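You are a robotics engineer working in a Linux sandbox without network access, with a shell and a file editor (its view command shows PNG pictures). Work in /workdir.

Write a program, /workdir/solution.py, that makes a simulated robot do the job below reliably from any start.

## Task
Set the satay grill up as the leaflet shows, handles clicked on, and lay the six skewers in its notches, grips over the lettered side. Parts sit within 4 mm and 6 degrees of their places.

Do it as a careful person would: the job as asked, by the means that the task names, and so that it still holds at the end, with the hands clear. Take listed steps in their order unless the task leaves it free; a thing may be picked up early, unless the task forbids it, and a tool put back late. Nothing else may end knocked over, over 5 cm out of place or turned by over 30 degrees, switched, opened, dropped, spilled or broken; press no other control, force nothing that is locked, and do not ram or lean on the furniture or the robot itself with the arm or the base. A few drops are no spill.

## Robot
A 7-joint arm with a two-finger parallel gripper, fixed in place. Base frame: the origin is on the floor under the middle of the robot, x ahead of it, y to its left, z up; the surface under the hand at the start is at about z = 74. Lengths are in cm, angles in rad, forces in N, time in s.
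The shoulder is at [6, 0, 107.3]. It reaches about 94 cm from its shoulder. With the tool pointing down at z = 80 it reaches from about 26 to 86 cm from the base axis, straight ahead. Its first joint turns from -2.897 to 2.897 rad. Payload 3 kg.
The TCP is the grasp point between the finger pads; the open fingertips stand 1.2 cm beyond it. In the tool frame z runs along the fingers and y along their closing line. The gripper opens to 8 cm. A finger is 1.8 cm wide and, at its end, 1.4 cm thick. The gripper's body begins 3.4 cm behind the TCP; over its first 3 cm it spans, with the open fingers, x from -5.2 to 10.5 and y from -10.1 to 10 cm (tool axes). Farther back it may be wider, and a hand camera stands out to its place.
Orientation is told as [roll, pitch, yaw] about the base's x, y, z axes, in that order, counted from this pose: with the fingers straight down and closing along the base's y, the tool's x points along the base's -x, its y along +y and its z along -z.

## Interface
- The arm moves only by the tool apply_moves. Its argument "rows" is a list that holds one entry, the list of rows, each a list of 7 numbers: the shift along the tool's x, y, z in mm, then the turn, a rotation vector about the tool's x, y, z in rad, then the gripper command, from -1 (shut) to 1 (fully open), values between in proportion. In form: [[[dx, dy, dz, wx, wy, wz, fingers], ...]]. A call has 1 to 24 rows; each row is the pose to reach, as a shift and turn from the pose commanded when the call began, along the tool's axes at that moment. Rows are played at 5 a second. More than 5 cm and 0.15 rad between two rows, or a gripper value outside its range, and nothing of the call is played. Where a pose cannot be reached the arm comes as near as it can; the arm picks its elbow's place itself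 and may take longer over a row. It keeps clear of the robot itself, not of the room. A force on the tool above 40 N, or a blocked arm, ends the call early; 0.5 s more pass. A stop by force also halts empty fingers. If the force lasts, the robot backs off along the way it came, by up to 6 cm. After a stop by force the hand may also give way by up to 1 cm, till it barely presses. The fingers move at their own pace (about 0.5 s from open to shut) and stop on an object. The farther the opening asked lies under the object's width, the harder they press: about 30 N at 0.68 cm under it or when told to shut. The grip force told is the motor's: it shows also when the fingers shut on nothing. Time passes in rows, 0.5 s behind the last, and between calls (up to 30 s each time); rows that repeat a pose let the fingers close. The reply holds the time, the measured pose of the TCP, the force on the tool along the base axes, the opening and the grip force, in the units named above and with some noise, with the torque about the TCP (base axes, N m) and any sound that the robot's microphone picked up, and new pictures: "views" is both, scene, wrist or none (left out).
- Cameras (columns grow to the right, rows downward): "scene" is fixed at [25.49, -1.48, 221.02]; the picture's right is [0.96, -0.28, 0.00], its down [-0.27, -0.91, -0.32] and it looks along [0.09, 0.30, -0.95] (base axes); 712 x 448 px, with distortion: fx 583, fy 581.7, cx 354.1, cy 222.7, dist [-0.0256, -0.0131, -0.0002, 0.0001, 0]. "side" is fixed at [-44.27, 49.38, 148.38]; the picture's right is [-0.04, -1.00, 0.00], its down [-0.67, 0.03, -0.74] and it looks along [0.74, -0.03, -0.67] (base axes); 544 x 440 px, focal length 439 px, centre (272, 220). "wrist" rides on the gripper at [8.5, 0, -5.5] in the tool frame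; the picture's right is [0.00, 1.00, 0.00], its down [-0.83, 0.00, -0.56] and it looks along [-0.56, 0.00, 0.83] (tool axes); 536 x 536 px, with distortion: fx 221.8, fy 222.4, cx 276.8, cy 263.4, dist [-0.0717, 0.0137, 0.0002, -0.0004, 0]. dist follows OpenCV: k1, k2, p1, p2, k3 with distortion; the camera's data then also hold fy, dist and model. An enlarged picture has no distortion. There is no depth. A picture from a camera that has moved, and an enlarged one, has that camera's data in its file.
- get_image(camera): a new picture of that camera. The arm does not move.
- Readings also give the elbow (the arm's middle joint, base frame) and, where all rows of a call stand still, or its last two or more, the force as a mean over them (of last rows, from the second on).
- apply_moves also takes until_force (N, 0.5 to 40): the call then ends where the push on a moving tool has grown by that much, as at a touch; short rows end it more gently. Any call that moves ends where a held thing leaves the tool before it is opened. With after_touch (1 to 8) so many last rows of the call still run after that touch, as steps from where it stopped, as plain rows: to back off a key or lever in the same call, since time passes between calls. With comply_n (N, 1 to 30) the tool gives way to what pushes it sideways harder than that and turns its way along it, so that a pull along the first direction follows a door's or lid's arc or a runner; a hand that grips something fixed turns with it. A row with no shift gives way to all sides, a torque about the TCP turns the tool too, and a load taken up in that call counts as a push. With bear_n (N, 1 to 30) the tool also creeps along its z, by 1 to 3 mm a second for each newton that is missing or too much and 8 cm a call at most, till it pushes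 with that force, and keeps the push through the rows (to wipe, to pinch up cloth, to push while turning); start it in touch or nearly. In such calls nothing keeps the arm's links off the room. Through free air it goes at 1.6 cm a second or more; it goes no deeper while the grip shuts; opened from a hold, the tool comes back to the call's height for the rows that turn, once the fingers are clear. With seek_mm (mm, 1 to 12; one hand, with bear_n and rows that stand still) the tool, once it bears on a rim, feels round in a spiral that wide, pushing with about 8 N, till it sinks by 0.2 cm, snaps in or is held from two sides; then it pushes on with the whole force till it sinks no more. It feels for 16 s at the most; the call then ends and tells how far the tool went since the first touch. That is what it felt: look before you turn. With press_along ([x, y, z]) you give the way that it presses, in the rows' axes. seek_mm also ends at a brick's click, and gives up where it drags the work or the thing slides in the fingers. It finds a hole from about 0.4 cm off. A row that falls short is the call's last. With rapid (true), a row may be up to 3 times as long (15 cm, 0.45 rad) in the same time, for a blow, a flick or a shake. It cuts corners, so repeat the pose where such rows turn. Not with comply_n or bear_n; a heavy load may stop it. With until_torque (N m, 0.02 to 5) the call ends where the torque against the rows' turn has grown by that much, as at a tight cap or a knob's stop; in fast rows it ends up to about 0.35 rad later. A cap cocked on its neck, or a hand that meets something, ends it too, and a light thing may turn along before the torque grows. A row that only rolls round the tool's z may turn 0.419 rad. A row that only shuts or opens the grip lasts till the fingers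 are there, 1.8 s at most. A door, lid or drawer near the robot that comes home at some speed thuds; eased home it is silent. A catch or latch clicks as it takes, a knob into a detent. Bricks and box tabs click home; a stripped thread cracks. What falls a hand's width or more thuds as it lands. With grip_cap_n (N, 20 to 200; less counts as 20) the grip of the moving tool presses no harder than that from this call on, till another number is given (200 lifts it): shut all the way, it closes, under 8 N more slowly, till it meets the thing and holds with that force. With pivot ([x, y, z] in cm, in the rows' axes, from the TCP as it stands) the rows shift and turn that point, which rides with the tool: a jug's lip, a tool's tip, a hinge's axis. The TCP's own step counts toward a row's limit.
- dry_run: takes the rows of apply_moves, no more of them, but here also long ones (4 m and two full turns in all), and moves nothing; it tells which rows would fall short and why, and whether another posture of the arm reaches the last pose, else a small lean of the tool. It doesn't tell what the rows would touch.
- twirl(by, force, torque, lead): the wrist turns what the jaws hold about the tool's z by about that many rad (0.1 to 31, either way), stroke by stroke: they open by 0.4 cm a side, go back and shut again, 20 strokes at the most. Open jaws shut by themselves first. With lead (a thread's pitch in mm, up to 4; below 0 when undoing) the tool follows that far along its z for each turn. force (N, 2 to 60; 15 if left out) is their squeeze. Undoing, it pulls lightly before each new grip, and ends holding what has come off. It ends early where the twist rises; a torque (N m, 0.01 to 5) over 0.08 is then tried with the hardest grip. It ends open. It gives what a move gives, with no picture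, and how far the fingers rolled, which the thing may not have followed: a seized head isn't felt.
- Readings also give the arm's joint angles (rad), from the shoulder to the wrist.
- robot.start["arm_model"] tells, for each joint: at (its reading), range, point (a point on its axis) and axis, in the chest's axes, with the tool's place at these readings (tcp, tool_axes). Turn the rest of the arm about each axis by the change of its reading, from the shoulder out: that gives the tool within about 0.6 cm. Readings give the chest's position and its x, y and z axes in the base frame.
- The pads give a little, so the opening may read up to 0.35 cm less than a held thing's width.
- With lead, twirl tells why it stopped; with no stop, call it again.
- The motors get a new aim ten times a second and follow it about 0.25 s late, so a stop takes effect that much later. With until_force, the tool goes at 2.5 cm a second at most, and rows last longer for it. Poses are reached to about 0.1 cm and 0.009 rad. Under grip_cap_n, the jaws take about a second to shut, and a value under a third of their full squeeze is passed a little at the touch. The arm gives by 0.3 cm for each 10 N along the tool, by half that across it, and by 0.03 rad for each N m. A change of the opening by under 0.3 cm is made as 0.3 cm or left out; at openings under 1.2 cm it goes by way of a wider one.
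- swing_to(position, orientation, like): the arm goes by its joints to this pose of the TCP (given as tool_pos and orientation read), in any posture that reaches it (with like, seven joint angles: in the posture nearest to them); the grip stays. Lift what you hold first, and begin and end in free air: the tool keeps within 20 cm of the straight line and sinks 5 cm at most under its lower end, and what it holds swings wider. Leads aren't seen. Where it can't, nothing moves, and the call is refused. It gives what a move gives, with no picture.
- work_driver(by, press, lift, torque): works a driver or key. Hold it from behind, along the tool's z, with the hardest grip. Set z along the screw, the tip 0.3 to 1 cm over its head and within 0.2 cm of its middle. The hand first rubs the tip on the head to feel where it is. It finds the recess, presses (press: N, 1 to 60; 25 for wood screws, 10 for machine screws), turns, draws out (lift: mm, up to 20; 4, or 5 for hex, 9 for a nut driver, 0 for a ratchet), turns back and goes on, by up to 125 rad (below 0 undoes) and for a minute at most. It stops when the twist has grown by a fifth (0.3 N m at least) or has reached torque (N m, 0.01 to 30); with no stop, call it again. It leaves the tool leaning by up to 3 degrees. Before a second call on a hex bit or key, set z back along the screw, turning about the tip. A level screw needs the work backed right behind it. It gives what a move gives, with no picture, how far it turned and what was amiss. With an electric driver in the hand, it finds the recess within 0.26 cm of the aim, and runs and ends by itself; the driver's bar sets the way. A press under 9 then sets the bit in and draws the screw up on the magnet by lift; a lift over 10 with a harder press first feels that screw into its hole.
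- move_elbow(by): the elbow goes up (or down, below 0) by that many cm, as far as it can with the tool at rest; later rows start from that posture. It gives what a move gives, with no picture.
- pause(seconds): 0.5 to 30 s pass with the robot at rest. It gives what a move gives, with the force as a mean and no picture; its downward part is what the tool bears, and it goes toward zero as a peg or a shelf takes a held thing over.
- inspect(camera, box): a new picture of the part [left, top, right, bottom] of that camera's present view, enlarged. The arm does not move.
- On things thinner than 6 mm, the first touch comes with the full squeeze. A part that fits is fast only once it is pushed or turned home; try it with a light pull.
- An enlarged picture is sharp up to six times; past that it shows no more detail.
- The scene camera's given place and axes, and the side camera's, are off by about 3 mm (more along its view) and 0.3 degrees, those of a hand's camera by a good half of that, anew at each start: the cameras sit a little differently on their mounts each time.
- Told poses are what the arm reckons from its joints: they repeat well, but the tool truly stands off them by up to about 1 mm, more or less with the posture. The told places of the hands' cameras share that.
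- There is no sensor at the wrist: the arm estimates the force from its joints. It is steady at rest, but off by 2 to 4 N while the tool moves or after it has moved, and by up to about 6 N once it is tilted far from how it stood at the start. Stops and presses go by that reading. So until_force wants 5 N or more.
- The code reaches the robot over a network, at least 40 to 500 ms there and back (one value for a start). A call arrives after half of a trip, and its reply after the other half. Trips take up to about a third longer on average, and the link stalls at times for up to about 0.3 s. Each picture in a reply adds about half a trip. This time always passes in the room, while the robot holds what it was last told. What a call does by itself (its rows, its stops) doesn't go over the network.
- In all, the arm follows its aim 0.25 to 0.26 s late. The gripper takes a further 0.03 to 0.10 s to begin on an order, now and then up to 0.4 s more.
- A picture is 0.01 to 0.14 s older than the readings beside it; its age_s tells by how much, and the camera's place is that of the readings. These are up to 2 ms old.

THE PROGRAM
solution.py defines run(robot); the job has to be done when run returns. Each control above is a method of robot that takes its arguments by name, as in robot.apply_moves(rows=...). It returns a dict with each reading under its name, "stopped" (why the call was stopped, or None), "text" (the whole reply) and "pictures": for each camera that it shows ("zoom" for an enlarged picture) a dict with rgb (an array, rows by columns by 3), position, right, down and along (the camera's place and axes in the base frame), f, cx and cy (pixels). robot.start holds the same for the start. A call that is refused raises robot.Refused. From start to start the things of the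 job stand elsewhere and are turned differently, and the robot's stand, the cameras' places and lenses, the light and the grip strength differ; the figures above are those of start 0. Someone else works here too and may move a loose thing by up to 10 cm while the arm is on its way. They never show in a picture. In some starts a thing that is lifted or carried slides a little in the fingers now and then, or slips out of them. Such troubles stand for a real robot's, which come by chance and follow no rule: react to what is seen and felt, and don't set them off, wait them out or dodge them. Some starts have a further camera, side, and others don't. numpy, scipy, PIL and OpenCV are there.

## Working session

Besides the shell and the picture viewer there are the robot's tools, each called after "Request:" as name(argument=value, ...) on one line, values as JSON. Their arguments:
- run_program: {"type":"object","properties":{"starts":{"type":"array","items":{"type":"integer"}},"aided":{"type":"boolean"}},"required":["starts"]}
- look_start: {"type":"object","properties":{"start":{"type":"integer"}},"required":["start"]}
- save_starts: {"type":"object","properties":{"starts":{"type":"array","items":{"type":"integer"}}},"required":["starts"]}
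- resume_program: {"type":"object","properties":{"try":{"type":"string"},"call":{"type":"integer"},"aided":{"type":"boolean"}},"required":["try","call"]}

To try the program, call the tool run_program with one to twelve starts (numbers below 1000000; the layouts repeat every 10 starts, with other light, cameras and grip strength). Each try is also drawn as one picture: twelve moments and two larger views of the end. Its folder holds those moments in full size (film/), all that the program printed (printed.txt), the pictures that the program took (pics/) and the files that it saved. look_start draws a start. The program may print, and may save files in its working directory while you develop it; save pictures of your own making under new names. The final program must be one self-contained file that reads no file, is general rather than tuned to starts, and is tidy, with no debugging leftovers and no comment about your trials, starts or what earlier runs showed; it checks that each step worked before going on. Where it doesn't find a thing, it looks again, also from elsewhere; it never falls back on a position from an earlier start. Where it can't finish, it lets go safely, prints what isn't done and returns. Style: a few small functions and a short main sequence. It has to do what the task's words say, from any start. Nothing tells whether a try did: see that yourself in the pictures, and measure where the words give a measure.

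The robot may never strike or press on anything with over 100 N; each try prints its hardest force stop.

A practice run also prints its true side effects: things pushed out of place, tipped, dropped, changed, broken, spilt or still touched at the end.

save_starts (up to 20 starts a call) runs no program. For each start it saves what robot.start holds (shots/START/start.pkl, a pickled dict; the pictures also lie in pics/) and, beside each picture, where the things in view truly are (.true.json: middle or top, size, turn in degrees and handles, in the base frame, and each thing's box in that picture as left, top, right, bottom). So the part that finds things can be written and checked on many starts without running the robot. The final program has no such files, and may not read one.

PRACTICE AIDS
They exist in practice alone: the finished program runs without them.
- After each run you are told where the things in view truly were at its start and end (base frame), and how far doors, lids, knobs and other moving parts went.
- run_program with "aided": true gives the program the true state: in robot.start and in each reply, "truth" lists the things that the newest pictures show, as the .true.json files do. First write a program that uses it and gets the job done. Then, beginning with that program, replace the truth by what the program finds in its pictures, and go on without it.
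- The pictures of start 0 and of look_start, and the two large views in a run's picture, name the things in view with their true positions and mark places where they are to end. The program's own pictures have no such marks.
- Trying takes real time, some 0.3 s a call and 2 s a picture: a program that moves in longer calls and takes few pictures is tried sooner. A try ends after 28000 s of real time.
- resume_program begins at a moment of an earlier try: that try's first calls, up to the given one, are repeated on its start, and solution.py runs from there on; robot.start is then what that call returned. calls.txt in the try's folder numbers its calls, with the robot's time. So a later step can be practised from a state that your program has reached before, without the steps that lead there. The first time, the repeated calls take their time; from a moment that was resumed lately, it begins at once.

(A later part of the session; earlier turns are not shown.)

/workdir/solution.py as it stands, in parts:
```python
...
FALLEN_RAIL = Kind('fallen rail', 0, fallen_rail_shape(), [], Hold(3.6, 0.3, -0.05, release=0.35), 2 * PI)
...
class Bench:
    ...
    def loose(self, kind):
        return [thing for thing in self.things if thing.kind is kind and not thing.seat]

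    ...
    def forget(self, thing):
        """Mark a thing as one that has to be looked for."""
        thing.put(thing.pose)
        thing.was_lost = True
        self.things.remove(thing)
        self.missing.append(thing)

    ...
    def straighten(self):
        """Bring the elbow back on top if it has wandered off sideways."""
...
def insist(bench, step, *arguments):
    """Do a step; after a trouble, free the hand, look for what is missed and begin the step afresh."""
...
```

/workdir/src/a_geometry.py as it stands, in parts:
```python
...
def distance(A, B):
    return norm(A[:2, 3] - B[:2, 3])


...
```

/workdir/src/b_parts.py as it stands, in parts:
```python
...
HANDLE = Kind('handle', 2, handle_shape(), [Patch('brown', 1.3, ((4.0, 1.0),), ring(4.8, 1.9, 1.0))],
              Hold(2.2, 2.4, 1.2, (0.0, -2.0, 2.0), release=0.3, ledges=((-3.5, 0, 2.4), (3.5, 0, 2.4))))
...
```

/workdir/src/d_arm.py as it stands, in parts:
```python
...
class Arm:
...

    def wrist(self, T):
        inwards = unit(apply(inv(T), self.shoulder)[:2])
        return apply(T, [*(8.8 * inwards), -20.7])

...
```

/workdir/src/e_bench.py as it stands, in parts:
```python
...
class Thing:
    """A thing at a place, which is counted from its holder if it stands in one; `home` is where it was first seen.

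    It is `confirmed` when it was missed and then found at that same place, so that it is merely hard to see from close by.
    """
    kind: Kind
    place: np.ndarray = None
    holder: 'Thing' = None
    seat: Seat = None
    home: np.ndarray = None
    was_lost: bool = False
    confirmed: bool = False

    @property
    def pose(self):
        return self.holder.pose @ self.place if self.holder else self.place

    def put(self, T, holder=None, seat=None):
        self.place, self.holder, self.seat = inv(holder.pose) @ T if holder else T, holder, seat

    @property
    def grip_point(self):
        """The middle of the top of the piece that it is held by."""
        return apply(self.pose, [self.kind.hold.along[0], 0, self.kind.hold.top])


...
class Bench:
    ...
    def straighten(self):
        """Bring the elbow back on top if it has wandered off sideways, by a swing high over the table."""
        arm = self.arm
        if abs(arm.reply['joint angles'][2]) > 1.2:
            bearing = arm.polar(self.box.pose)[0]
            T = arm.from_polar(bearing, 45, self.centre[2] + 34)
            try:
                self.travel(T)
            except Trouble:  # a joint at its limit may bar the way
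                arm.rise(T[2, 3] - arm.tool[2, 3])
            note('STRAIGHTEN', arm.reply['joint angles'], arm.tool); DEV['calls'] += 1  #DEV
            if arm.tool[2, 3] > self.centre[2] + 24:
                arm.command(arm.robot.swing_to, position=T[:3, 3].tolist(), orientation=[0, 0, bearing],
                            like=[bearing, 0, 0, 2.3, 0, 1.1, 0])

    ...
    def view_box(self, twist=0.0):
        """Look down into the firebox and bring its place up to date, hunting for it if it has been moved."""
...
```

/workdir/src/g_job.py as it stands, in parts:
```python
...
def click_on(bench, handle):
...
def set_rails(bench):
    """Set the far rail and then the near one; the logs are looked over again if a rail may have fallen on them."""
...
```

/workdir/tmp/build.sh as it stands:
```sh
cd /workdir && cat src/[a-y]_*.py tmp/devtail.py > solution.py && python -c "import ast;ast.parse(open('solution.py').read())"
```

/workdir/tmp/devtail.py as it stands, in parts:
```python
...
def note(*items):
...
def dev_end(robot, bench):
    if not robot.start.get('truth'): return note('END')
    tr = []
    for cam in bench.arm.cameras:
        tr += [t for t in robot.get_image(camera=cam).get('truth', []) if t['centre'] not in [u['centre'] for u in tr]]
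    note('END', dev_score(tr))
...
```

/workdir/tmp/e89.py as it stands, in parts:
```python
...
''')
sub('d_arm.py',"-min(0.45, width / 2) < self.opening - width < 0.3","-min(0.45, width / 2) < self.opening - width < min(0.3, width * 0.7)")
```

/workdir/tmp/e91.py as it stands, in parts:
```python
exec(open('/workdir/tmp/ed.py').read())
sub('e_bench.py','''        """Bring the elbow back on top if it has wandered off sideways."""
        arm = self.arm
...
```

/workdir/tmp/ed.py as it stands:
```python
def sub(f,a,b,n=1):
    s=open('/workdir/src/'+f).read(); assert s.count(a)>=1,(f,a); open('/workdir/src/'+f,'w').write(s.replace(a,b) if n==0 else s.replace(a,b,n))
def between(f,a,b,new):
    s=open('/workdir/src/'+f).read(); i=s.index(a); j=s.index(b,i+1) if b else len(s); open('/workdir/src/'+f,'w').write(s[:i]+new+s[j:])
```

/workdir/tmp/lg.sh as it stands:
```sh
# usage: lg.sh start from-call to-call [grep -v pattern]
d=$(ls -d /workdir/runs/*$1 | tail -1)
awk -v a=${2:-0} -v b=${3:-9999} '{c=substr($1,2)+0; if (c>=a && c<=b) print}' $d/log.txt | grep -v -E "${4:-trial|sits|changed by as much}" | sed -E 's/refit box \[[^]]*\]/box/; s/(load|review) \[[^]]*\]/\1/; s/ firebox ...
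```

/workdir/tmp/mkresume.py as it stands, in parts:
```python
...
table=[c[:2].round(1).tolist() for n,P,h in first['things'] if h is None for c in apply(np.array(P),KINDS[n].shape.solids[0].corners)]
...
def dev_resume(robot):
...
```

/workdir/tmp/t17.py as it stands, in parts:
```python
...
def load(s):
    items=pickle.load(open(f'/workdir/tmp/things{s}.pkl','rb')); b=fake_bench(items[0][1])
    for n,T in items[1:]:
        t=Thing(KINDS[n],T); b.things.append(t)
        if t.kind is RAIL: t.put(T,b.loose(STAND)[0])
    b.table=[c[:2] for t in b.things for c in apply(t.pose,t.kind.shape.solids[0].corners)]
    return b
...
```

```bash
cd /workdir; W=200 sh tmp/lg.sh 097_start369 405 440 | head -70; sed -n 425,434p runs/*097_start369/calls.txt 2>/dev/null || ls runs | tail -5; cat tmp/x30.py; cat tmp/devtail.py | head -80
```

```text
[412] finds fallen rail []
[412] RUMMAGED [14.99 48.33 74.59 137.88 -0.74 -22.08] s=0.43 n=1285 err=[0.2 1.6 2.3 -0.1] tilt=90 rail
[412] RUMMAGED [13.74 47.34 74.11 138.01 -0.22 -3.57] s=0.95 n=804 fallen rail
[412] resting [13.73 47.34 74.06 138. -0.1 -0.02] s=0.97 n=805 fallen rail
[412] PLAN fallen rail [13.73 47.34 74.06 138. -0.1 -0.02] grip [0. 0. 1.15 0. 0. 0.] 5.200 None
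[415] locate [13.74 47.29 74.06 138.09 -0.15 -0.02] s=0.96 n=244 fallen rail
[417] locate [13.69 47.34 74.06 138.07 -0.2 0.] s=0.93 n=229 fallen rail
[423] pinch fallen rail 0.041 3.550 45.400
[425] reply stopped in row 9: the held thing left the tool thud at [27.13 29.89 82.98 -43.46 -0.34 175.82] off [-1.11 -0.61 -0.08 0.01 0. -0.01] F [0.0, 2.7, 0.6]
[425] TROUBLE the arm was stopped on its way (stopped in row 9: the held thing left the tool)
[428] reply at [26.96 29.93 88.63 -47.47 -0.4 175.82] off [-3.69 -0.33 7.43 -0.02 0.09 -2.55] F [-0.9, 0.1, -0.4]
[428] TROUBLE the arm was stopped on its way (None)
[429] reply at [26.96 29.93 88.62 -47.42 -0.4 175.7] off [-3.7 -0.32 7.44 -0.02 0.09 -2.55] F [-1.0, 0.2, -0.4]
[429] TROUBLE the arm was stopped on its way (None)
[430] reply at [26.96 29.93 88.63 -47.42 -0.4 175.82] off [-3.7 -0.32 7.43 -0.02 0.09 -2.55] F [-0.9, 0.2, -0.4]
[430] TROUBLE the arm was stopped on its way (None)
[431] reply at [26.96 29.93 88.63 -47.42 -0.4 175.82] off [-3.7 -0.32 7.43 -0.02 0.09 -2.55] F [-0.7, 0.1, -0.5]
[431] TROUBLE the arm was stopped on its way (None)
[431] END worst 43.77 log-9 [0. 0. 0.] a-1 t60; rail0 [0.9 9.7 -9.9] a-3 t90; vege-7 [-24. 3.8 -9.5] a-92 t0; shri-11 [-19.3 8.8 -9.5] a-92 t0; shri-2 [-28.3 8.8 -9.5] a-92 t0
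425 848.0 s apply_moves
426 849.6 s apply_moves
427 850.4 s apply_moves
428 851.4 s apply_moves
429 852.2 s apply_moves
430 853.1 s apply_moves
431 853.9 s apply_moves
432 854.0 s get_image
433 854.1 s get_image
434 854.2 s get_image
def run(robot):
    bench = Bench(robot); dev_start(robot, bench); dice = dev_dice(robot)
    try:
        bench.search(bench.find_box())
        for seats in (HANDLE_SEATS, GRATE_SEATS, LOG_SEATS): insist(bench, fill, seats)
        if dice.random() < 0.5: insist(bench, fill, sorted(RAIL_SEATS, key=lambda seat: -bench.arm.polar(bench.box.pose @ seat.place)[1])[:1])
        dev_drops({'rail': [int(dice.integers(4, 15))]})
        set_rails(bench)
        insist(bench, return_stand)
    except Trouble as t:
        print('Stopped', t)
    dev_end(robot, bench)


np.set_printoptions(precision=2, suppress=True, linewidth=200)
DEV = {'truth': {}, 'calls': 0, 'time': 0}
def six(T):
    r = Rotation.from_matrix(T[:3, :3]).as_euler('xyz', degrees=True)
    return np.r_[T[:3, 3], r[::-1]].round(2) + 0.0
def true_pose(t):
    n = t['name']; x, y, z = t['centre']; a = t['yaw'] * DEG
    if 'firebox' in n: return FIREBOX, pose(x, y, z - 5.1, a)
    if 'grate' in n: return GRATE, pose(x, y, z - 2.25, a + PI / 2)
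    if 'log' in n: return LOG, pose(x, y, z - 1.7, a + PI / 2)
    if 'handle' in n: return HANDLE, pose(x, y, z - 1.2, a + PI / 2)
    if 'rail' in n: return RAIL, pose(x, y, z - 1.8, a)
    if 'skewer' in n: return (SHRIMP if 'shrimp' in n else VEGETABLE), pose(x, y, z, a + PI / 2) @ pose(2.4)
    return None, None
def note(*items):
    out = []
    for i, item in enumerate(items):
        if isinstance(item, Fit):
            out.append(f'{six(item.pose)} s={item.support:.2f} n={item.points}')
            if i + 1 < len(items) and isinstance(items[i + 1], Kind):
                kind = items[i + 1]
                near = [(T, t) for t in DEV['truth'] for k, T in [true_pose(t)] if k is kind]
                if near:
                    T, t = min(near, key=lambda p: distance(p[0], item.pose))
                    e = six(inv(T) @ level(item.pose))[:4]
                    e[3] = (e[3] + kind.period / DEG / 2) % (kind.period / DEG) - kind.period / DEG / 2
                    out.append(f"err={e.round(1) + 0.0}" + (f" tilt={t['tilt']}" if t.get('tilt') else ''))
        elif isinstance(item, Kind): out.append(item.name)
        elif isinstance(item, np.ndarray) and item.shape == (4, 4): out.append(str(six(item)))
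        elif isinstance(item, (float, np.floating)): out.append(f'{item:.3f}')
        else: out.append(str(item))
    line = f"[{DEV['calls']} {DEV['time']:.0f}s] " + ' '.join(' '.join(out).split()).replace('[ ', '[').replace(' ]', ']')
    if DEV.get('offline'): print(line)
    else:
        with open('log.txt', 'a') as f: f.write(line + '\n')
def note_reply(reply, goal):
    DEV['calls'] += 1; DEV['time'] = reply['time']
    extra = [line for line in reply['text'].split('\n') if line.split(':')[0] not in reply and not line.startswith('stops so far')]
    tool = tool_at(*reply['tool_pos'], *reply['orientation'][::-1]); err = step_between(goal, tool)
    if reply['stopped'] or reply.get('heard') or extra or norm(err[:3]) > 0.4 or norm(err[3:]) > 0.04:
        note('  reply', reply['stopped'] or '', reply.get('heard', ''), ' | '.join(extra)[:170], 'at', tool, 'off', err, 'F', reply['force'], 'q', np.array(reply['joint angles']))
def note_picture(arm, name):
    DEV['calls'] += 1
    import json
    with open('looks.txt', 'a') as f:
        f.write(json.dumps([DEV['calls'], name, arm.opening, arm.tool.tolist(), arm.reply['elbow'], arm.cameras[name].mount.tolist(), dev_state()]) + '\n')
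def dev_start(robot, bench):
    import json
    DEV['truth'] = robot.start.get('truth', []); json.dump(DEV['truth'], open('truth.json', 'w'))
    DEV['bench'] = bench
def dev_truth(reply):
    new = reply.get('truth') or []
    if new:
        DEV['truth'] = new
        import json
        with open('truths.txt', 'a') as f: f.write(json.dumps([DEV['calls'], new]) + '\n')
def dev_score(tr):
    B=[true_pose(t)[1] for t in tr if 'firebox' in t['name']][0]
    if DEV.get('bench') and abs(wrap(heading(B) - heading(DEV['bench'].box.pose))) > 2: B = B @ pose(yaw=PI)
    out = []; worst = 0
    for seat in SEATS:
        P = seat.place.copy()
        if seat.kind is LOG: P[0, 3] = np.sign(P[0, 3]) * (9.3 if abs(P[0, 3]) > 6 else 3.9)
        c = [(T, t) for t in tr for k, T in [true_pose(t)] if k is seat.kind]
        if not c: out.append(seat.kind.name[:4] + '?'); continue
        T, t = min(c, key=lambda p: distance(p[0], B @ P))
        e = (inv(B) @ T)[:3, 3] - P[:3, 3]; a = ((heading(T) - heading(B @ P)) / DEG + seat.kind.period / DEG / 2) % (seat.kind.period / DEG) - seat.kind.period / DEG / 2
        worst = max(worst, norm(e))
        if norm(e) > 0.25 or abs(a) > 3 or t['tilt'] > 3: out.append(f"{seat.kind.name[:4]}{P[0, 3]:.0f} {e.round(1) + 0.0} a{a:.0f} t{t['tilt']}")
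    return f'worst {worst:.2f} ' + '; '.join(out[:5])
def dev_end(robot, bench):
    if not robot.start.get('truth'): return note('END')
    tr = []
    for cam in bench.arm.cameras:
        tr += [t for t in robot.get_image(camera=cam).get('truth', []) if t['centre'] not in [u['centre'] for u in tr]]
    note('END', dev_score(tr))
def dev_state():
    b = DEV.get('bench')
```

```bash
cd /workdir; cat > tmp/x40.py <<'EOF'
def run(robot):
    bench = dev_resume(robot)
    rail = bench.loose(FALLEN_RAIL)[0]
    bench.forget(rail)
    note('Q', bench.arm.reply['joint angles'])
    try:
        bench.straighten()
        note('Q', bench.arm.reply['joint angles'], bench.arm.tool)
        set_rails(bench)
        insist(bench, return_stand)
    except Trouble as t:
        print('Stopped', t)
    dev_end(robot, bench)
EOF
python tmp/mkresume.py 097_start369 417 tmp/x40.py; tail -20 solution.py | cut -c1-160; ls runs | tail -3
```

```text
        t.holder = None if h is None else b.things[h]
        t.home = np.array(STATE['home']) if t.kind is STAND else t.place
        if h == 0: t.seat = min((s for s in SEATS if s.kind is t.kind), key=lambda s: distance(s.place, t.place))
    b.box = b.things[0]; b.centre = np.array(STATE['centre']); b.table = STATE['table']
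    b.arm.cameras['wrist'].mount = np.array(STATE['mount'])
    for n, g in STATE['greys'].items(): b.arm.cameras[n].greys = [np.array(x) for x in g]
    return b
def run(robot):
    bench = dev_resume(robot)
    rail = bench.loose(FALLEN_RAIL)[0]
    bench.forget(rail)
    note('Q', bench.arm.reply['joint angles'])
    try:
        bench.straighten()
        note('Q', bench.arm.reply['joint angles'], bench.arm.tool)
        set_rails(bench)
        insist(bench, return_stand)
    except Trouble as t:
        print('Stopped', t)
    dev_end(robot, bench)
097_start367
097_start368
097_start369
```

Request:
resume_program(try="097_start369", call=431, aided=true)

```text
start 369: the program ran to its end; ended at 870 s after 13 calls; force stops 0; side effects: none; picture: runs/098_start369/film.png
truly, at the start (base frame, cm): grill firebox middle [39.6, 45.7, 79.1], turned 137.0 degrees; fire grate middle [15.9, 58.4, 76.2], turned 41.0 degrees; charcoal log middle [-11.6, 60.9, 75.7], turned 38.0 degrees; charcoal log middle [-1.9, 75.0, 75.7], turned 41.0 degrees; charcoal log middle [35.2, 78.9, 75.7], turned 78.0 degrees; charcoal log middle [17.1, 80.9, 75.7], turned -49.0 degrees; notched rail middle [23.8, 24.9, 76.3], turned -44.0 degrees; notched rail middle [26.9, 28.0, 76.3], turned -44.0 degrees; shrimp skewer middle [46.9, 5.8, 75.5], turned 45.0 degrees; vegetable skewer middle [61.2, 20.3, 75.6], turned 45.0 degrees; shrimp skewer middle [50.5, 9.4, 75.5], turned 45.0 degrees; shrimp skewer middle [54.0, 13.0, 75.5], turned 45.0 degrees; vegetable skewer middle [75.8, 29.5, 74.9], turned 101.0 degrees; shrimp skewer middle [57.6, 16.7, 75.5], turned 45.0 degrees; grill handle middle [6.2, 63.3, 75.2], turned 143.0 degrees; grill handle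 middle [21.5, 41.7, 75.2], turned -137.0 degrees
truly, at the end (base frame, cm): grill firebox middle [39.6, 45.7, 79.1], turned 137.0 degrees; fire grate middle [39.7, 45.7, 80.4], turned 137.0 degrees; charcoal log middle [0.8, 53.1, 75.7], turned -118.0 degrees; charcoal log middle [-1.9, 75.0, 75.7], turned 41.0 degrees; charcoal log middle [35.2, 79.0, 75.7], turned 78.0 degrees; charcoal log middle [17.1, 80.9, 75.7], turned -49.0 degrees; notched rail middle [33.4, 38.8, 74.1], turned -43.0 degrees; notched rail middle [43.8, 50.4, 84.0], turned -43.0 degrees; shrimp skewer middle [46.9, 5.8, 75.5], turned 45.0 degrees; vegetable skewer middle [61.2, 20.3, 75.6], turned 45.0 degrees; shrimp skewer middle [50.5, 9.4, 75.5], turned 45.0 degrees; shrimp skewer middle [54.0, 13.0, 75.5], turned 45.0 degrees; vegetable skewer middle [75.8, 29.5, 74.9], turned 101.0 degrees; shrimp skewer middle [57.6, 16.7, 75.5], turned 45.0 degrees; grill handle middle [51.4, 34.5, 81.7], turned -44.0 degrees; grill handle middle [27.7, 56.9, 81.7], turned -44.0 degrees
Trying again: the arm was stopped on its way (None)
Trying again: the arm was stopped on its way (None)
Trying again: the arm was stopped on its way (None)
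Trying again: the arm was stopped on its way (None)
Trying again: the arm was stopped on its way (None)
Trying again: the arm was stopped on its way (None)
Trying again: the arm was stopped on its way (None)
Trying again: the arm was stopped on its way (None)
Trying again: the arm was stopped on its way (None)
Stopped the arm was stopped on its way (None)
```

```bash
cd /workdir; cat runs/098_start369/log.txt | cut -c1-330; ls -t tmp/*.py | head; W=200 sh tmp/lg.sh 097_start369 0 405 | grep -E "PLAN|TROUBLE|DROP|STRAIGHT" | head -50; grep -n "def run" -A16 runs/097_start369/solution.py | tail -20
```

```text
[0 0s] Q [0.016, -0.735, 0.96, 2.662, 0.653, 1.101, 2.07]
[0 0s] Q [0.016, -0.735, 0.96, 2.662, 0.653, 1.101, 2.07] [26.28 30.79 100.1 88.5 2.01 -178.91]
[1 862s] reply at [26.27 30.79 100.1 88.5 2.01 -178.91] off [12.58 -2.07 -2.08 -0.02 -0.03 -2.62] F [0.5, 1.2, 0.4] q [0.02 -0.73 0.96 2.66 0.65 1.1 2.07]
[1 862s] TROUBLE the arm was stopped on its way (None)
[2 862s] reply at [26.28 30.79 100.1 88.5 2.01 -178.91] off [12.59 -2.08 -2.08 -0.02 -0.03 -2.62] F [0.4, 1.4, 0.2] q [0.02 -0.73 0.96 2.66 0.65 1.1 2.07]
[2 862s] TROUBLE the arm was stopped on its way (None)
[3 863s] reply at [26.27 30.79 100.1 88.5 2.01 -178.91] off [12.58 -2.07 -2.08 -0.02 -0.03 -2.62] F [0.4, 1.4, 0.1] q [0.02 -0.73 0.96 2.66 0.65 1.1 2.07]
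[3 863s] TROUBLE the arm was stopped on its way (None)
[4 864s] reply at [26.28 30.79 100.1 88.5 2.01 -178.91] off [12.59 -2.08 -2.08 -0.02 -0.03 -2.62] F [0.5, 1.3, 0.3] q [0.02 -0.73 0.96 2.66 0.65 1.1 2.07]
[4 864s] TROUBLE the arm was stopped on its way (None)
[5 865s] reply at [26.27 30.79 100.1 88.5 2.01 -178.91] off [12.58 -2.07 -2.08 -0.02 -0.03 -2.62] F [0.5, 1.3, 0.2] q [0.02 -0.73 0.96 2.66 0.65 1.1 2.07]
[5 865s] TROUBLE the arm was stopped on its way (None)
[6 866s] reply at [26.27 30.79 100.1 88.5 2.01 -178.91] off [12.59 -2.07 -2.08 -0.02 -0.03 -2.62] F [0.5, 1.4, 0.3] q [0.02 -0.73 0.96 2.66 0.65 1.1 2.07]
[6 866s] TROUBLE the arm was stopped on its way (None)
[7 867s] reply at [26.27 30.79 100.1 88.5 2.01 -178.91] off [12.59 -2.07 -2.08 -0.02 -0.03 -2.62] F [0.5, 1.4, 0.2] q [0.02 -0.73 0.96 2.66 0.65 1.1 2.07]
[7 867s] TROUBLE the arm was stopped on its way (None)
[8 868s] reply at [26.28 30.79 100.1 88.5 2.01 -178.91] off [12.59 -2.08 -2.08 -0.02 -0.03 -2.62] F [0.5, 1.3, 0.3] q [0.02 -0.73 0.96 2.66 0.65 1.1 2.07]
[8 868s] TROUBLE the arm was stopped on its way (None)
[9 869s] reply at [26.27 30.79 100.1 88.5 2.01 -178.91] off [12.58 -2.07 -2.08 -0.02 -0.03 -2.62] F [0.5, 1.3, 0.4] q [0.02 -0.73 0.96 2.66 0.65 1.1 2.07]
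[9 869s] TROUBLE the arm was stopped on its way (None)
[10 870s] reply at [26.27 30.79 100.1 88.5 2.01 -178.91] off [12.59 -2.07 -2.08 -0.02 -0.03 -2.62] F [0.5, 1.3, 0.2] q [0.02 -0.73 0.96 2.66 0.65 1.1 2.07]
[10 870s] TROUBLE the arm was stopped on its way (None)
[10 870s] END worst 43.77 log-9 [35.2 -21.4 -4.8] a-59 t0; log9 [16.6 -21.4 -4.8] a-59 t0; log-4 [29.8 -21.4 -4.8] a-59 t0; log4 [22. -21.4 -4.8] a-59 t0; rail0 [-0.2 3. -9.9] a0 t90
tmp/x40.py
tmp/e91.py
tmp/t100.py
tmp/e90.py
tmp/t99.py
tmp/x30.py
tmp/e89.py
tmp/t96.py
tmp/e88.py
tmp/e87.py
[25] PLAN handle [6.06 63.46 74.07 53.36 -0.01 0.01] grip [0. 0. 2.4 0. 0. 0.] 3.800 None
[57] STRAIGHTEN [-1.312, 0.445, 2.323, 2.353, -0.349, 1.131, 0.286]
[58] PLAN handle [21.34 41.73 74.1 132.77 0. 0.08] grip [0. 0. 3.6 -120. 0. 0.] 0.000 [-7.94 1.01]
[68] PLAN handle [13.56 42.86 74.11 132.64 0.07 0.03] grip [0. 0. 2.4 0. 0. 0.] 3.800 None
[91] PLAN grate [15.77 58.54 74.09 130.64 0.12 0.01] grip [0. 0. 4. 0. 0. 0.] 2.600 None
[118] PLAN log [-11.78 60.98 74.04 129.16 0.11 0.11] grip [-3.3 0. 2.4 0. 0. 0.] 5.500 None
[131] TROUBLE the arm was stopped on its way (stopped in row 7: the held thing left the tool)
[139] PLAN log [1.99 58.57 74.03 149.8 -0.03 0.08] grip [-3.3 0. 2.4 0. 0. 0.] 5.500 None
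[164] PLAN log [-2.1 75.18 74.04 131.47 0.18 0.] grip [0. 0. 2.4 0. 0. 0.] 5.500 None
[191] PLAN log [16.95 81.04 74.1 41.37 0.1 0.06] grip [-3.3 0. 4.6 0. 0. 0.] 0.000 [-2.94 -0.59]
[201] PLAN log [14.18 80.31 74.09 40.68 0.17 0.07] grip [-3.3 0. 2.4 0. 0. 0.] 5.500 None
[226] PLAN log [35.12 79.11 74.04 168.11 -0.01 -0.1] grip [3.08 -0.22 4.87 45. 25. 0.] 0.000 [-6.29 -4.94]
[237] PLAN log [28.78 73.9 74.04 168.02 -0.01 -0.11] grip [-3.3 0. 2.4 180. 0. 0.] 5.500 None
[263] PLAN rail [26.75 28.07 74.6 136.2 0.04 -0.05] grip [0. 0. 3.5 0. 0. 0.] 1.900 None
[296] PLAN rail [23.85 24.89 74.63 136.27 -0.28 -0.08] grip [0. 0. 3.5 0. 0. 0.] 1.900 None
[308] FORCED DROP rail [33.83 39.13 91.45 -43.57 0.04 179.98]
[309] TROUBLE the arm was stopped on its way (None)
[317] PLAN rail [32.73 37.84 74.05 136.43 -0.05 -0.16] grip [0. -0.56 4.99 90. 15. 0.] 0.000 [-20.16 8.8]
[322] TROUBLE the rail is not where it was
[330] PLAN rail [32.72 37.82 74.05 136.4 -0.08 -0.04] grip [0. -0.56 4.99 90. 15. 0.] 0.000 [-20.16 8.81]
[337] TROUBLE the rail was not felt
[337] PLAN rail [32.91 37.99 74.05 136.42 -0.08 -0.03] grip [0. -0.56 4.99 90. 15. 0.] 0.000 [-20.16 8.8]
[342] TROUBLE the rail is not where it was
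[350] PLAN rail [32.72 37.82 74.06 136.41 -0.07 -0.04] grip [0. -0.56 4.99 90. 15. 0.] 0.000 [-20.16 8.8]
[369] TROUBLE no rail was found
[369] PLAN fallen rail [29.94 38.04 74.07 136.36 -0.19 0.03] grip [-4.5 1.3 1.5 -90. 0. 0.] 0.000 [-16.65 11.08]
[375] PLAN fallen rail [29.92 38.12 74.08 136.44 -0.18 0.1] grip [4.5 1.3 1.5 -90. 0. 0.] 0.000 [-16.67 11.06]
[378] PLAN fallen rail [29.9 38.15 74.08 136.88 -0.18 0.12] grip [13. 1.3 1.5 -135. 0. 0.] 0.000 [-16.75 10.93]
[395] PLAN fallen rail [16.12 48.01 74.07 138.25 -0.09 0.] grip [0. 0. 1.5 15. 0. 0.] 0.000 [-2.85 -0.94]
1827-    dev_end(robot, bench)  #DEV
1828-
1829-
1830-np.set_printoptions(precision=2, suppress=True, linewidth=200)
1831-DEV = {'truth': {}, 'calls': 0, 'time': 0}
1832-def six(T):
1833-    r = Rotation.from_matrix(T[:3, :3]).as_euler('xyz', degrees=True)
--
1950:def run(robot):
1951-    bench = Bench(robot); dev_start(robot, bench); dice = dev_dice(robot)
1952-    try:
1953-        bench.search(bench.find_box())
1954-        for seats in (HANDLE_SEATS, GRATE_SEATS, LOG_SEATS): insist(bench, fill, seats)
1955-        if dice.random() < 0.5: insist(bench, fill, sorted(RAIL_SEATS, key=lambda seat: -bench.arm.polar(bench.box.pose @ seat.place)[1])[:1])
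1956-        dev_drops({'rail': [int(dice.integers(4, 15))]})
1957-        set_rails(bench)
1958-        insist(bench, return_stand)
1959-    except Trouble as t:
1960-        print('Stopped', t)
1961-    dev_end(robot, bench)
```

View /workdir/runs/098_start369/film.png

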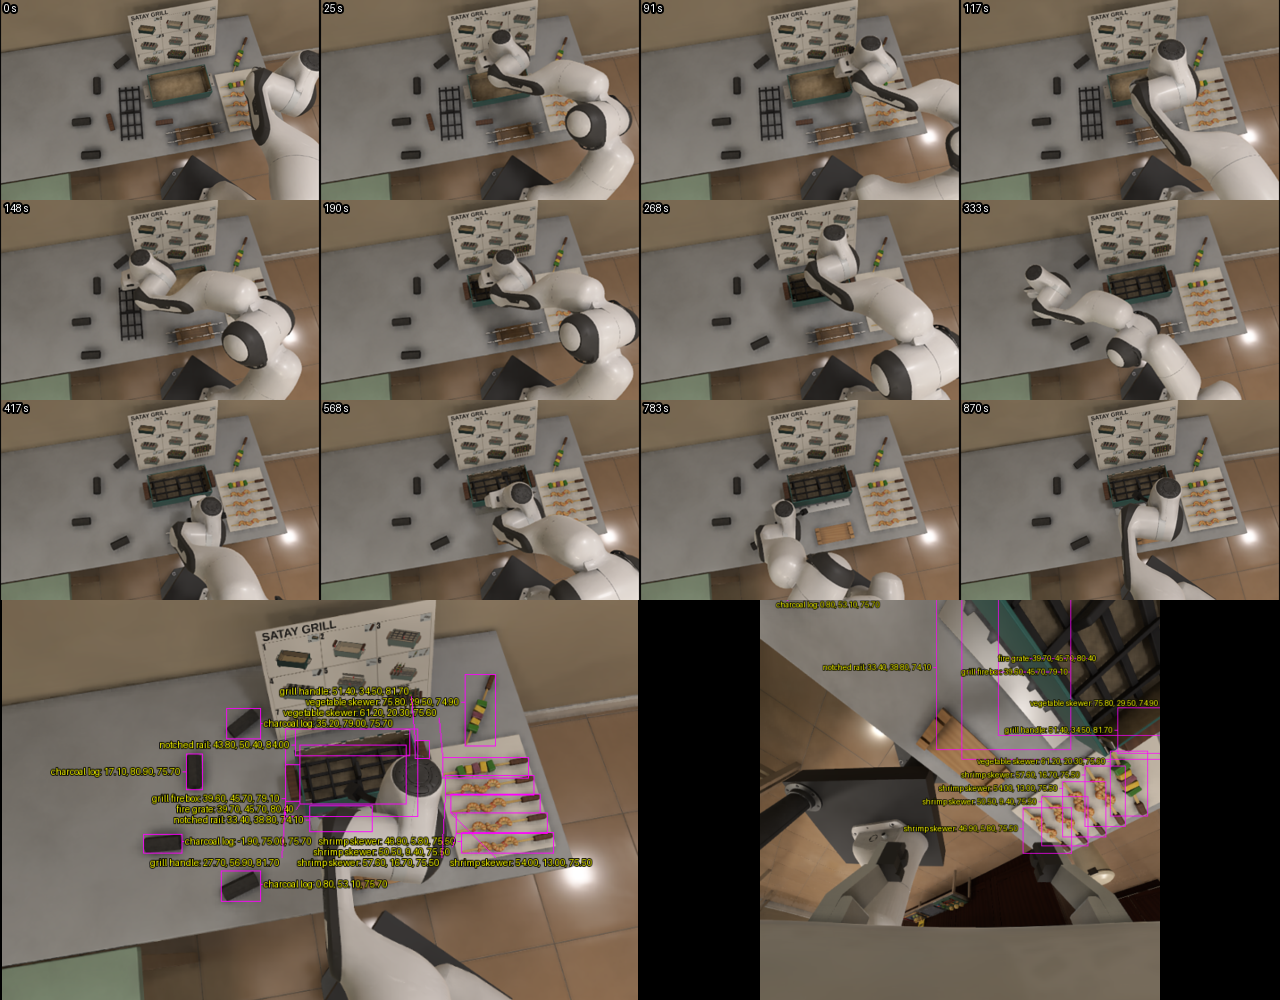

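```bash
cd /workdir; python - <<'EOF'
import pickle,glob
f=sorted(glob.glob('shots/*/start.pkl'))[0]
s=pickle.load(open(f,'rb'))
print(s['arm_model'])
EOF
grep -E "^\[(42[3-9]|43[01]) " runs/097_start369/log.txt | cut -c1-400 | grep reply; sed -n 430,448p runs/098_start369/calls.txt
```

```text
{'at': [0.86603, -0.11345, 0.01379, 2.11778, 0.00157, 1.13621, 0.87895], 'range': [[-2.86234, 2.86234], [-1.72788, 1.72788], [-2.86234, 2.86234], [0.10472, 3.03687], [-2.86234, 2.86234], [-0.57596, 3.12414], [-3.64774, 2.07694]], 'point': [[6.0, 0.0, 0.0], [6.0, 0.0, 0.0], [3.68, -2.72, 31.4], [8.91, 3.59, 32.33], [33.34, 33.11, 23.68], [33.34, 33.11, 23.68], [38.96, 39.89, 12.99]], 'axis': [[0.0, 0.0, 1.0], [-0.7618, 0.6479, 0.0], [-0.0733, -0.0862, 0.9936], [-0.7705, 0.6374, -0.0016], [0.5789, 0.6988, -0.4202], [-0.7701, 0.6379, -0.0001], [0.0006, 0.0006, -1.0]], 'slides': [False, False, False, False, False, False, False], 'tcp': [38.97, 39.89, 2.99], 'tool_axes': [[-1.0, 0.0, -0.0006], [0.0, 1.0, 0.0006], [0.0006, 0.0006, -1.0]]}
[425 848s] reply stopped in row 9: the held thing left the tool; the commanded pose is now the measured one thud at [27.13 29.89 82.98 -43.46 -0.34 175.82] off [-1.11 -0.61 -0.08 0.01 0. -0.01] F [0.0, 2.7, 0.6] q [2.23 0.17 -1.18 2.77 0.43 0.41 -1.73]
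[428 851s] reply at [26.96 29.93 88.63 -47.47 -0.4 175.82] off [-3.69 -0.33 7.43 -0.02 0.09 -2.55] F [-0.9, 0.1, -0.4] q [2.86 0.49 -1.77 2.73 0.76 0.75 -1.9]
[429 852s] reply at [26.96 29.93 88.62 -47.42 -0.4 175.7] off [-3.7 -0.32 7.44 -0.02 0.09 -2.55] F [-1.0, 0.2, -0.4] q [2.86 0.49 -1.77 2.73 0.76 0.75 -1.9]
[430 853s] reply at [26.96 29.93 88.63 -47.42 -0.4 175.82] off [-3.7 -0.32 7.43 -0.02 0.09 -2.55] F [-0.9, 0.2, -0.4] q [2.86 0.49 -1.77 2.73 0.76 0.75 -1.9]
[431 854s] reply at [26.96 29.93 88.63 -47.42 -0.4 175.82] off [-3.7 -0.32 7.43 -0.02 0.09 -2.55] F [-0.7, 0.1, -0.5] q [2.86 0.49 -1.77 2.73 0.76 0.75 -1.9]
430 858.8 s apply_moves
431 859.7 s apply_moves
432 860.7 s pause
433 861.7 s apply_moves
434 862.5 s apply_moves
435 863.4 s apply_moves
436 864.2 s apply_moves
437 865.1 s apply_moves
438 866.0 s apply_moves
439 866.9 s apply_moves
440 867.8 s apply_moves
441 868.7 s apply_moves
442 869.6 s apply_moves
443 869.6 s get_image
444 869.7 s get_image
```

```bash
cd /workdir; cat > tmp/e92.py <<'EOF'
exec(open('/workdir/tmp/ed.py').read())
sub('d_arm.py','''    def wrist(self, T):
''','''    @property
    def is_cramped(self):
        """Whether the elbow has wandered off sideways, or a joint is at its limit."""
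        angles, ranges = np.array(self.reply['joint angles']), np.array(self.robot.start['arm_model']['range'])
        return abs(angles[2]) > 1.2 or np.abs(ranges - angles[:, None]).min() < 0.03

    def wrist(self, T):
''')
sub('e_bench.py','''        """Bring the elbow back on top if it has wandered off sideways, by a swing high over the table."""
        arm = self.arm
        if abs(arm.reply['joint angles'][2]) > 1.2:
''','''        """Bring a cramped arm back to its usual posture, by a swing high over the table."""
        arm = self.arm
        if arm.is_cramped:
''')
EOF
python tmp/e92.py
cat > tmp/x40.py <<'EOF'
def run(robot):
    bench = dev_resume(robot)
    class S:
        def __init__(s, r): s.r = r; s.start = dict(r.start, arm_model={'range': [[-2.86234, 2.86234], [-1.72788, 1.72788], [-2.86234, 2.86234], [0.10472, 3.03687], [-2.86234, 2.86234], [-0.57596, 3.12414], [-3.64774, 2.07694]]})
        def __getattr__(s, n): return getattr(s.r, n)
    bench.arm.robot = S(robot)
    note('Q', bench.arm.reply['joint angles'])
    try:
        bench.straighten()
        note('Q', bench.arm.reply['joint angles'], bench.arm.tool)
        bench.view_box()
        note('Q', bench.arm.reply['joint angles'], bench.arm.tool)
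    except Trouble as t:
        print('Stopped', t)
    dev_end(robot, bench)
EOF
python tmp/mkresume.py 097_start369 417 tmp/x40.py
```

```text
(no output)
```

Request:
resume_program(try="097_start369", call=431, aided=true)

```text
start 369: the program ran to its end; ended at 869 s after 9 calls; force stops 0; side effects: none; picture: runs/099_start369/film.png
truly, at the start (base frame, cm): grill firebox middle [39.6, 45.7, 79.1], turned 137.0 degrees; fire grate middle [15.9, 58.4, 76.2], turned 41.0 degrees; charcoal log middle [-11.6, 60.9, 75.7], turned 38.0 degrees; charcoal log middle [-1.9, 75.0, 75.7], turned 41.0 degrees; charcoal log middle [35.2, 78.9, 75.7], turned 78.0 degrees; charcoal log middle [17.1, 80.9, 75.7], turned -49.0 degrees; notched rail middle [23.8, 24.9, 76.3], turned -44.0 degrees; notched rail middle [26.9, 28.0, 76.3], turned -44.0 degrees; shrimp skewer middle [46.9, 5.8, 75.5], turned 45.0 degrees; vegetable skewer middle [61.2, 20.3, 75.6], turned 45.0 degrees; shrimp skewer middle [50.5, 9.4, 75.5], turned 45.0 degrees; shrimp skewer middle [54.0, 13.0, 75.5], turned 45.0 degrees; vegetable skewer middle [75.8, 29.5, 74.9], turned 101.0 degrees; shrimp skewer middle [57.6, 16.7, 75.5], turned 45.0 degrees; grill handle middle [6.2, 63.3, 75.2], turned 143.0 degrees; grill handle middle [21.5, 41.7, 75.2], turned -137.0 degrees
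truly, at the end (base frame, cm): grill firebox middle [39.6, 45.7, 79.1], turned 137.0 degrees; fire grate middle [39.7, 45.7, 80.4], turned 137.0 degrees; charcoal log middle [0.8, 53.1, 75.7], turned -118.0 degrees; charcoal log middle [-1.9, 75.0, 75.7], turned 41.0 degrees; charcoal log middle [35.2, 79.0, 75.7], turned 78.0 degrees; charcoal log middle [17.1, 80.9, 75.7], turned -49.0 degrees; notched rail middle [33.4, 38.8, 74.1], turned -43.0 degrees; notched rail middle [43.8, 50.4, 84.0], turned -43.0 degrees; shrimp skewer middle [46.9, 5.8, 75.5], turned 45.0 degrees; vegetable skewer middle [61.2, 20.3, 75.6], turned 45.0 degrees; shrimp skewer middle [50.5, 9.4, 75.5], turned 45.0 degrees; shrimp skewer middle [54.0, 13.0, 75.5], turned 45.0 degrees; vegetable skewer middle [75.8, 29.5, 74.9], turned 101.0 degrees; shrimp skewer middle [57.6, 16.7, 75.5], turned 45.0 degrees; grill handle middle [51.4, 34.5, 81.7], turned -44.0 degrees; grill handle middle [27.7, 56.9, 81.7], turned -44.0 degrees
```

```bash
cd /workdir; cat runs/099_start369/log.txt | cut -c1-260; W=200 sh tmp/lg.sh 097_start367 80 135 | head -60
```

```text
[0 0s] Q [0.016, -0.735, 0.96, 2.662, 0.653, 1.101, 2.07]
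[1 862s] reply at [26.27 30.79 100.1 88.5 2.01 -178.91] off [1.01 5.59 5.75 -0.03 -0.03 -2.57] F [0.5, 1.4, 0.3] q [0.02 -0.73 0.96 2.66 0.65 1.1 2.07]
[2 863s] reply at [26.25 30.78 105.31 88.5 1.89 -179.03] off [0.09 0.03 2.75 -0. 0. -0.] F [-0.6, 0.9, -0.1] q [0.02 -0.81 0.87 2.58 0.61 1.26 2.07]
[2 863s] STRAIGHTEN [0.021, -0.808, 0.869, 2.583, 0.606, 1.258, 2.07] [26.25 30.78 105.31 88.5 1.89 -179.03]
[3 863s] Q [0.901, -0.3, 0.037, 2.37, 0.007, 1.072, -0.005] [32.6 36.28 108.09 -126.31 0. -179.71]
[6 869s] refit box [39.49 45.78 74.11 136.58 0. 0.] s=1.00 n=137 err=[0.1 0. 0.1 -0.4] firebox
[6 869s] Q [0.883, 0.175, 0.058, 2.119, -0.017, 0.845, 0.138] [39.53 45.72 97.1 -133.48 0.17 -179.89]
[6 869s] END worst 43.77 log-9 [35.2 -21.4 -4.8] a-59 t0; log9 [16.6 -21.4 -4.8] a-59 t0; log-4 [29.8 -21.4 -4.8] a-59 t0; log4 [22. -21.4 -4.8] a-59 t0; rail0 [-0.2 3. -9.9] a0 t90
[82] reply stopped in row 10: the force on the tool passed its limit at 40 N (the readings are from after the stop) at [54.77 40.17 85.47 -126.49 0.06 -179.37] off [-0.18 -0.36 -2.6 0.01 -0. 0.] F [1.
[82] press False 1.405 [1.8, 1.1, -0.2]
[90] ON PEGS [54.21 40.52 81.8 53.72 0.05 -7.1] s=0.93 n=192 err=[-0.1 -0.2 0.1 -0.3] tilt=8 handle off [0.13 0.3 1.34 -0.09 0.05 -7.1]
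[101] press False 1.385 [1.6, -0.2, 3.1]
[109] ON PEGS [54.05 40.51 81.86 53.64 -0.21 -4.59] s=0.89 n=185 err=[-0.1 -0.2 0.1 -0.4] tilt=5 handle off [0.03 0.42 1.39 -0.16 -0.21 -4.59]
[121] press False 1.395 [-0.7, 0.0, 4.1]
[129] ON PEGS [54.05 40.6 81.84 53.64 -0.12 -3.56] s=0.95 n=184 err=[0. -0.1 0. -0.4] tilt=4 handle off [0.1 0.47 1.37 -0.16 -0.12 -3.56]
```

```bash
cd /workdir; W=200 sh tmp/lg.sh 097_start367 60 175 | grep -v "refit box\|load" | head -40; sed -n 78,92p runs/097_start367/calls.txt; cut -c1-30 runs/097_start367/looks.txt | sed -n 14,24p
```

```text
[65] pinch handle -0.010 2.130 35.800
[69] box s=0.99 n=83 err=[0.1 -0.1 0. -0.2]
[71] box s=1.00 n=62 err=[0. -0.1 0. -0.2]
[74] box s=0.91 n=37 err=[0.1 -0.1 0. -0.2]
[74] lowered 0.032
[82] reply stopped in row 10: the force on the tool passed its limit at 40 N (the readings are from after the stop) at [54.77 40.17 85.47 -126.49 0.06 -179.37] off [-0.18 -0.36 -2.6 0.01 -0. 0.] F [1.
[82] press False 1.405 [1.8, 1.1, -0.2]
[90] ON PEGS [54.21 40.52 81.8 53.72 0.05 -7.1] s=0.93 n=192 err=[-0.1 -0.2 0.1 -0.3] tilt=8 handle off [0.13 0.3 1.34 -0.09 0.05 -7.1]
[101] press False 1.385 [1.6, -0.2, 3.1]
[109] ON PEGS [54.05 40.51 81.86 53.64 -0.21 -4.59] s=0.89 n=185 err=[-0.1 -0.2 0.1 -0.4] tilt=5 handle off [0.03 0.42 1.39 -0.16 -0.21 -4.59]
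[121] press False 1.395 [-0.7, 0.0, 4.1]
[129] ON PEGS [54.05 40.6 81.84 53.64 -0.12 -3.56] s=0.95 n=184 err=[0. -0.1 0. -0.4] tilt=4 handle off [0.1 0.47 1.37 -0.16 -0.12 -3.56]
[138] press False 1.395 [-0.1, -0.2, 5.0]
[146] ON PEGS [54.05 40.65 81.88 53.55 0.15 -2.88] s=0.87 n=185 err=[-0.1 -0.1 0.1 -0.5] tilt=2 handle off [0.14 0.51 1.41 -0.25 0.15 -2.88]
[156] reply stopped in row 13: the force on the tool passed its limit at 41 N (the readings are from after the stop) at [54.65 40.19 85.42 -126.37 0.17 -179.89] off [-0.12 -0.25 -2.55 0. -0. 0.] F [-1
[156] press False 1.355 [-1.1, -1.7, 4.5]
[164] ON PEGS [54.05 40.61 81.85 53.68 -0.33 -2.86] s=0.89 n=185 err=[0. -0.1 0. -0.3] tilt=3 handle off [0.11 0.48 1.38 -0.13 -0.33 -2.86]
[175] press False 1.375 [0.3, -0.7, 7.1]
78 141.1 s apply_moves
79 142.4 s apply_moves
80 143.7 s apply_moves
81 144.8 s apply_moves
82 147.5 s apply_moves
83 148.8 s apply_moves
84 149.9 s apply_moves
85 153.6 s apply_moves
86 153.8 s get_image
87 158.3 s apply_moves
88 158.5 s get_image
89 163.2 s apply_moves
90 163.4 s get_image
91 168.7 s apply_moves
92 169.6 s apply_moves
[40, "wrist", 2.13, [[-0.59058
[45, "wrist", 2.13, [[-0.58654
[57, "wrist", 4.0, [[0.9924869
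[59, "wrist", 4.0, [[0.9923597
[69, "wrist", 2.13, [[-0.59059
[71, "wrist", 2.13, [[-0.59621
[74, "wrist", 2.13, [[-0.59220
[86, "wrist", 8.0, [[-0.820216
[88, "wrist", 8.0, [[-0.270387
[90, "wrist", 8.0, [[0.9986168
[105, "wrist", 8.0, [[-0.82079
```

```bash
cd /workdir; cat > tmp/x41.py <<'EOF'
def run(robot):
    bench = dev_resume(robot)
    bench.arm.asked_opening = 0
    handle = min((t for t in bench.things if t.kind is HANDLE), key=lambda t: distance(t.pose, bench.arm.tool))
    try:
        click_on(bench, handle)
    except Trouble as t:
        print('Stopped', t)
    dev_end(robot, bench)
EOF
python tmp/mkresume.py 097_start367 86 tmp/x41.py
```

```text
(no output)
```

Request:
resume_program(try="097_start367", call=83, aided=true)

```text
start 367: the program ran to its end; ended at 366 s after 119 calls; force stops 3, the hardest at 42 N; side effects: none; picture: runs/100_start367/film.png
truly, at the start (base frame, cm): grill firebox middle [41.3, 49.9, 79.1], turned -36.0 degrees; fire grate middle [19.9, 65.1, 76.2], turned 44.0 degrees; charcoal log middle [-0.3, 80.8, 75.7], turned 137.0 degrees; charcoal log middle [16.7, 78.6, 75.7], turned 50.0 degrees; charcoal log middle [45.9, 65.3, 75.7], turned -144.0 degrees; charcoal log middle [30.0, 83.1, 75.7], turned 132.0 degrees; notched rail middle [28.7, 35.7, 76.3], turned -45.0 degrees; notched rail middle [31.8, 38.8, 76.3], turned -45.0 degrees; shrimp skewer middle [46.1, 13.1, 74.7], turned 46.0 degrees; vegetable skewer middle [68.1, 29.4, 75.6], turned 51.0 degrees; shrimp skewer middle [58.3, 13.1, 75.5], turned -129.0 degrees; shrimp skewer middle [61.7, 21.4, 75.5], turned 51.0 degrees; vegetable skewer middle [74.7, 31.7, 75.6], turned -138.0 degrees; shrimp skewer middle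 [64.9, 25.4, 75.5], turned 51.0 degrees; grill handle middle [2.3, 64.5, 75.2], turned 83.0 degrees; grill handle middle [10.4, 48.2, 75.2], turned -137.0 degrees
truly, at the end (base frame, cm): grill firebox middle [41.3, 49.9, 79.1], turned -36.0 degrees; fire grate middle [19.9, 65.1, 76.2], turned 44.0 degrees; charcoal log middle [-0.3, 80.8, 75.7], turned 137.0 degrees; charcoal log middle [16.7, 78.6, 75.7], turned 50.0 degrees; charcoal log middle [45.9, 65.3, 75.7], turned -144.0 degrees; charcoal log middle [30.0, 83.1, 75.7], turned 132.0 degrees; notched rail middle [28.7, 35.7, 76.3], turned -45.0 degrees; notched rail middle [31.8, 38.8, 76.3], turned -45.0 degrees; shrimp skewer middle [46.1, 13.1, 74.7], turned 46.0 degrees; vegetable skewer middle [68.1, 29.4, 75.6], turned 51.0 degrees; shrimp skewer middle [58.3, 13.1, 75.5], turned -129.0 degrees; shrimp skewer middle [61.7, 21.4, 75.5], turned 51.0 degrees; vegetable skewer middle [74.7, 31.7, 75.6], turned -138.0 degrees; shrimp skewer middle [64.9, 25.4, 75.5], turned 51.0 degrees; grill handle middle [54.4, 40.2, 81.8], turned -36.0 degrees; grill handle middle [28.1, 59.6, 81.7], turned 144.0 degrees
Stopped a handle does not click on
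```

```bash
cd /workdir; cat runs/100_start367/log.txt | cut -c1-200
```

```text
[3 156s] reply stopped in row 13: the force on the tool changed by as much as was asked; the commanded pose now lies on the row's line, as far along as the tool got at [54.54 40.24 85.45 -126.66 0.06 
[3 156s] press False 1.385 [-1.1, -1.0, 4.8]
[11 171s] ON PEGS [54.09 40.61 81.83 53.71 0.04 -4.12] s=0.91 n=184 err=[0. -0.1 0. -0.3] tilt=5 handle off [0.13 0.45 1.36 -0.09 0.04 -4.12]
[17 183s] reply stopped in row 8: the force on the tool changed by as much as was asked; the commanded pose now lies on the row's line, as far along as the tool got at [52.59 38.71 85.47 -126.89 0.11 
[23 192s] reply stopped in row 14: the force on the tool changed by as much as was asked; the commanded pose now lies on the row's line, as far along as the tool got at [54.71 40.17 85.41 -127. 0.11 -
[23 192s] press False 1.345 [-0.9, -1.8, 4.8]
[31 208s] ON PEGS [54.08 40.7 81.86 53.75 -0.08 -2.35] s=0.86 n=184 err=[0. -0.1 0.1 -0.2] tilt=3 handle off [0.19 0.51 1.4 -0.06 -0.08 -2.35]
[37 219s] reply stopped in row 6: the force on the tool changed by as much as was asked; the commanded pose now lies on the row's line, as far along as the tool got at [52.67 38.82 85.45 -127.17 0.23 
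[43 229s] reply stopped in row 12: the force on the tool changed by as much as was asked; the commanded pose now lies on the row's line, as far along as the tool got at [54.71 40.26 85.43 -127.17 0. -
[43 229s] press False 1.365 [0.0, 0.1, 3.3]
[51 244s] ON PEGS [54.04 40.69 81.87 53.57 -0.16 -1.64] s=0.88 n=186 err=[-0.1 -0.1 0.1 -0.4] tilt=2 handle off [0.16 0.54 1.4 -0.23 -0.16 -1.64]
[54 252s] reply stopped in row 7: the force on the tool changed by as much as was asked; the commanded pose now lies on the row's line, as far along as the tool got at [52.68 38.7 85.47 -127.12 0.11 1
[60 262s] reply stopped in row 13: the force on the tool changed by as much as was asked; the commanded pose now lies on the row's line, as far along as the tool got at [54.82 40.15 85.47 -127.29 0.23
[60 262s] press False 1.405 [-0.7, -1.3, 6.3]
[68 277s] ON PEGS [54.14 40.58 81.86 53.59 -0.08 -5.66] s=0.91 n=187 err=[0. -0.2 0.1 -0.4] tilt=5 handle off [0.13 0.39 1.4 -0.22 -0.08 -5.66]
[74 289s] reply stopped in row 7: the force on the tool changed by as much as was asked; the commanded pose now lies on the row's line, as far along as the tool got at [52.59 38.75 85.49 -127.17 -0.11
[80 298s] reply stopped in row 14: the force on the tool passed its limit at 42 N (the readings are from after the stop); the commanded pose is now the measured one at [54.78 40.16 85.44 -127.29 0.29 
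[80 298s] press False 1.375 [1.3, -0.9, 4.7]
[88 314s] ON PEGS [54.04 40.5 81.89 53.64 -0.22 -4.77] s=0.88 n=185 err=[-0.1 -0.1 0.1 -0.4] tilt=5 handle off [0.01 0.43 1.42 -0.17 -0.22 -4.77]
[93 324s] reply stopped in row 8: the force on the tool changed by as much as was asked; the commanded pose now lies on the row's line, as far along as the tool got at [52.55 38.67 85.5 -127.4 -0.11 -
[99 334s] reply stopped in row 13: the force on the tool passed its limit at 40 N (the readings are from after the stop); the commanded pose is now the measured one at [54.84 40.17 85.46 -127.23 0.23 
[99 334s] press False 1.395 [0.8, -0.6, 3.7]
[107 350s] ON PEGS [54.11 40.58 81.86 53.68 -0.2 -4.51] s=0.87 n=186 err=[0. -0.2 0.1 -0.3] tilt=5 handle off [0.12 0.42 1.39 -0.13 -0.2 -4.51]
[113 361s] reply stopped in row 8: the force on the tool changed by as much as was asked; the commanded pose now lies on the row's line, as far along as the tool got at [52.69 38.69 85.5 -127. 0.17 -1
[116 365s] END worst 43.80 grat0 [-26.2 -0.3 -4.2] a80 t0; log-9 [4. 15.2 -4.8] a72 t0; log9 [-14.6 15.2 -4.8] a72 t0; log-4 [-1.4 15.2 -4.8] a72 t0; log4 [-9.2 15.2 -4.8] a72 t0
```

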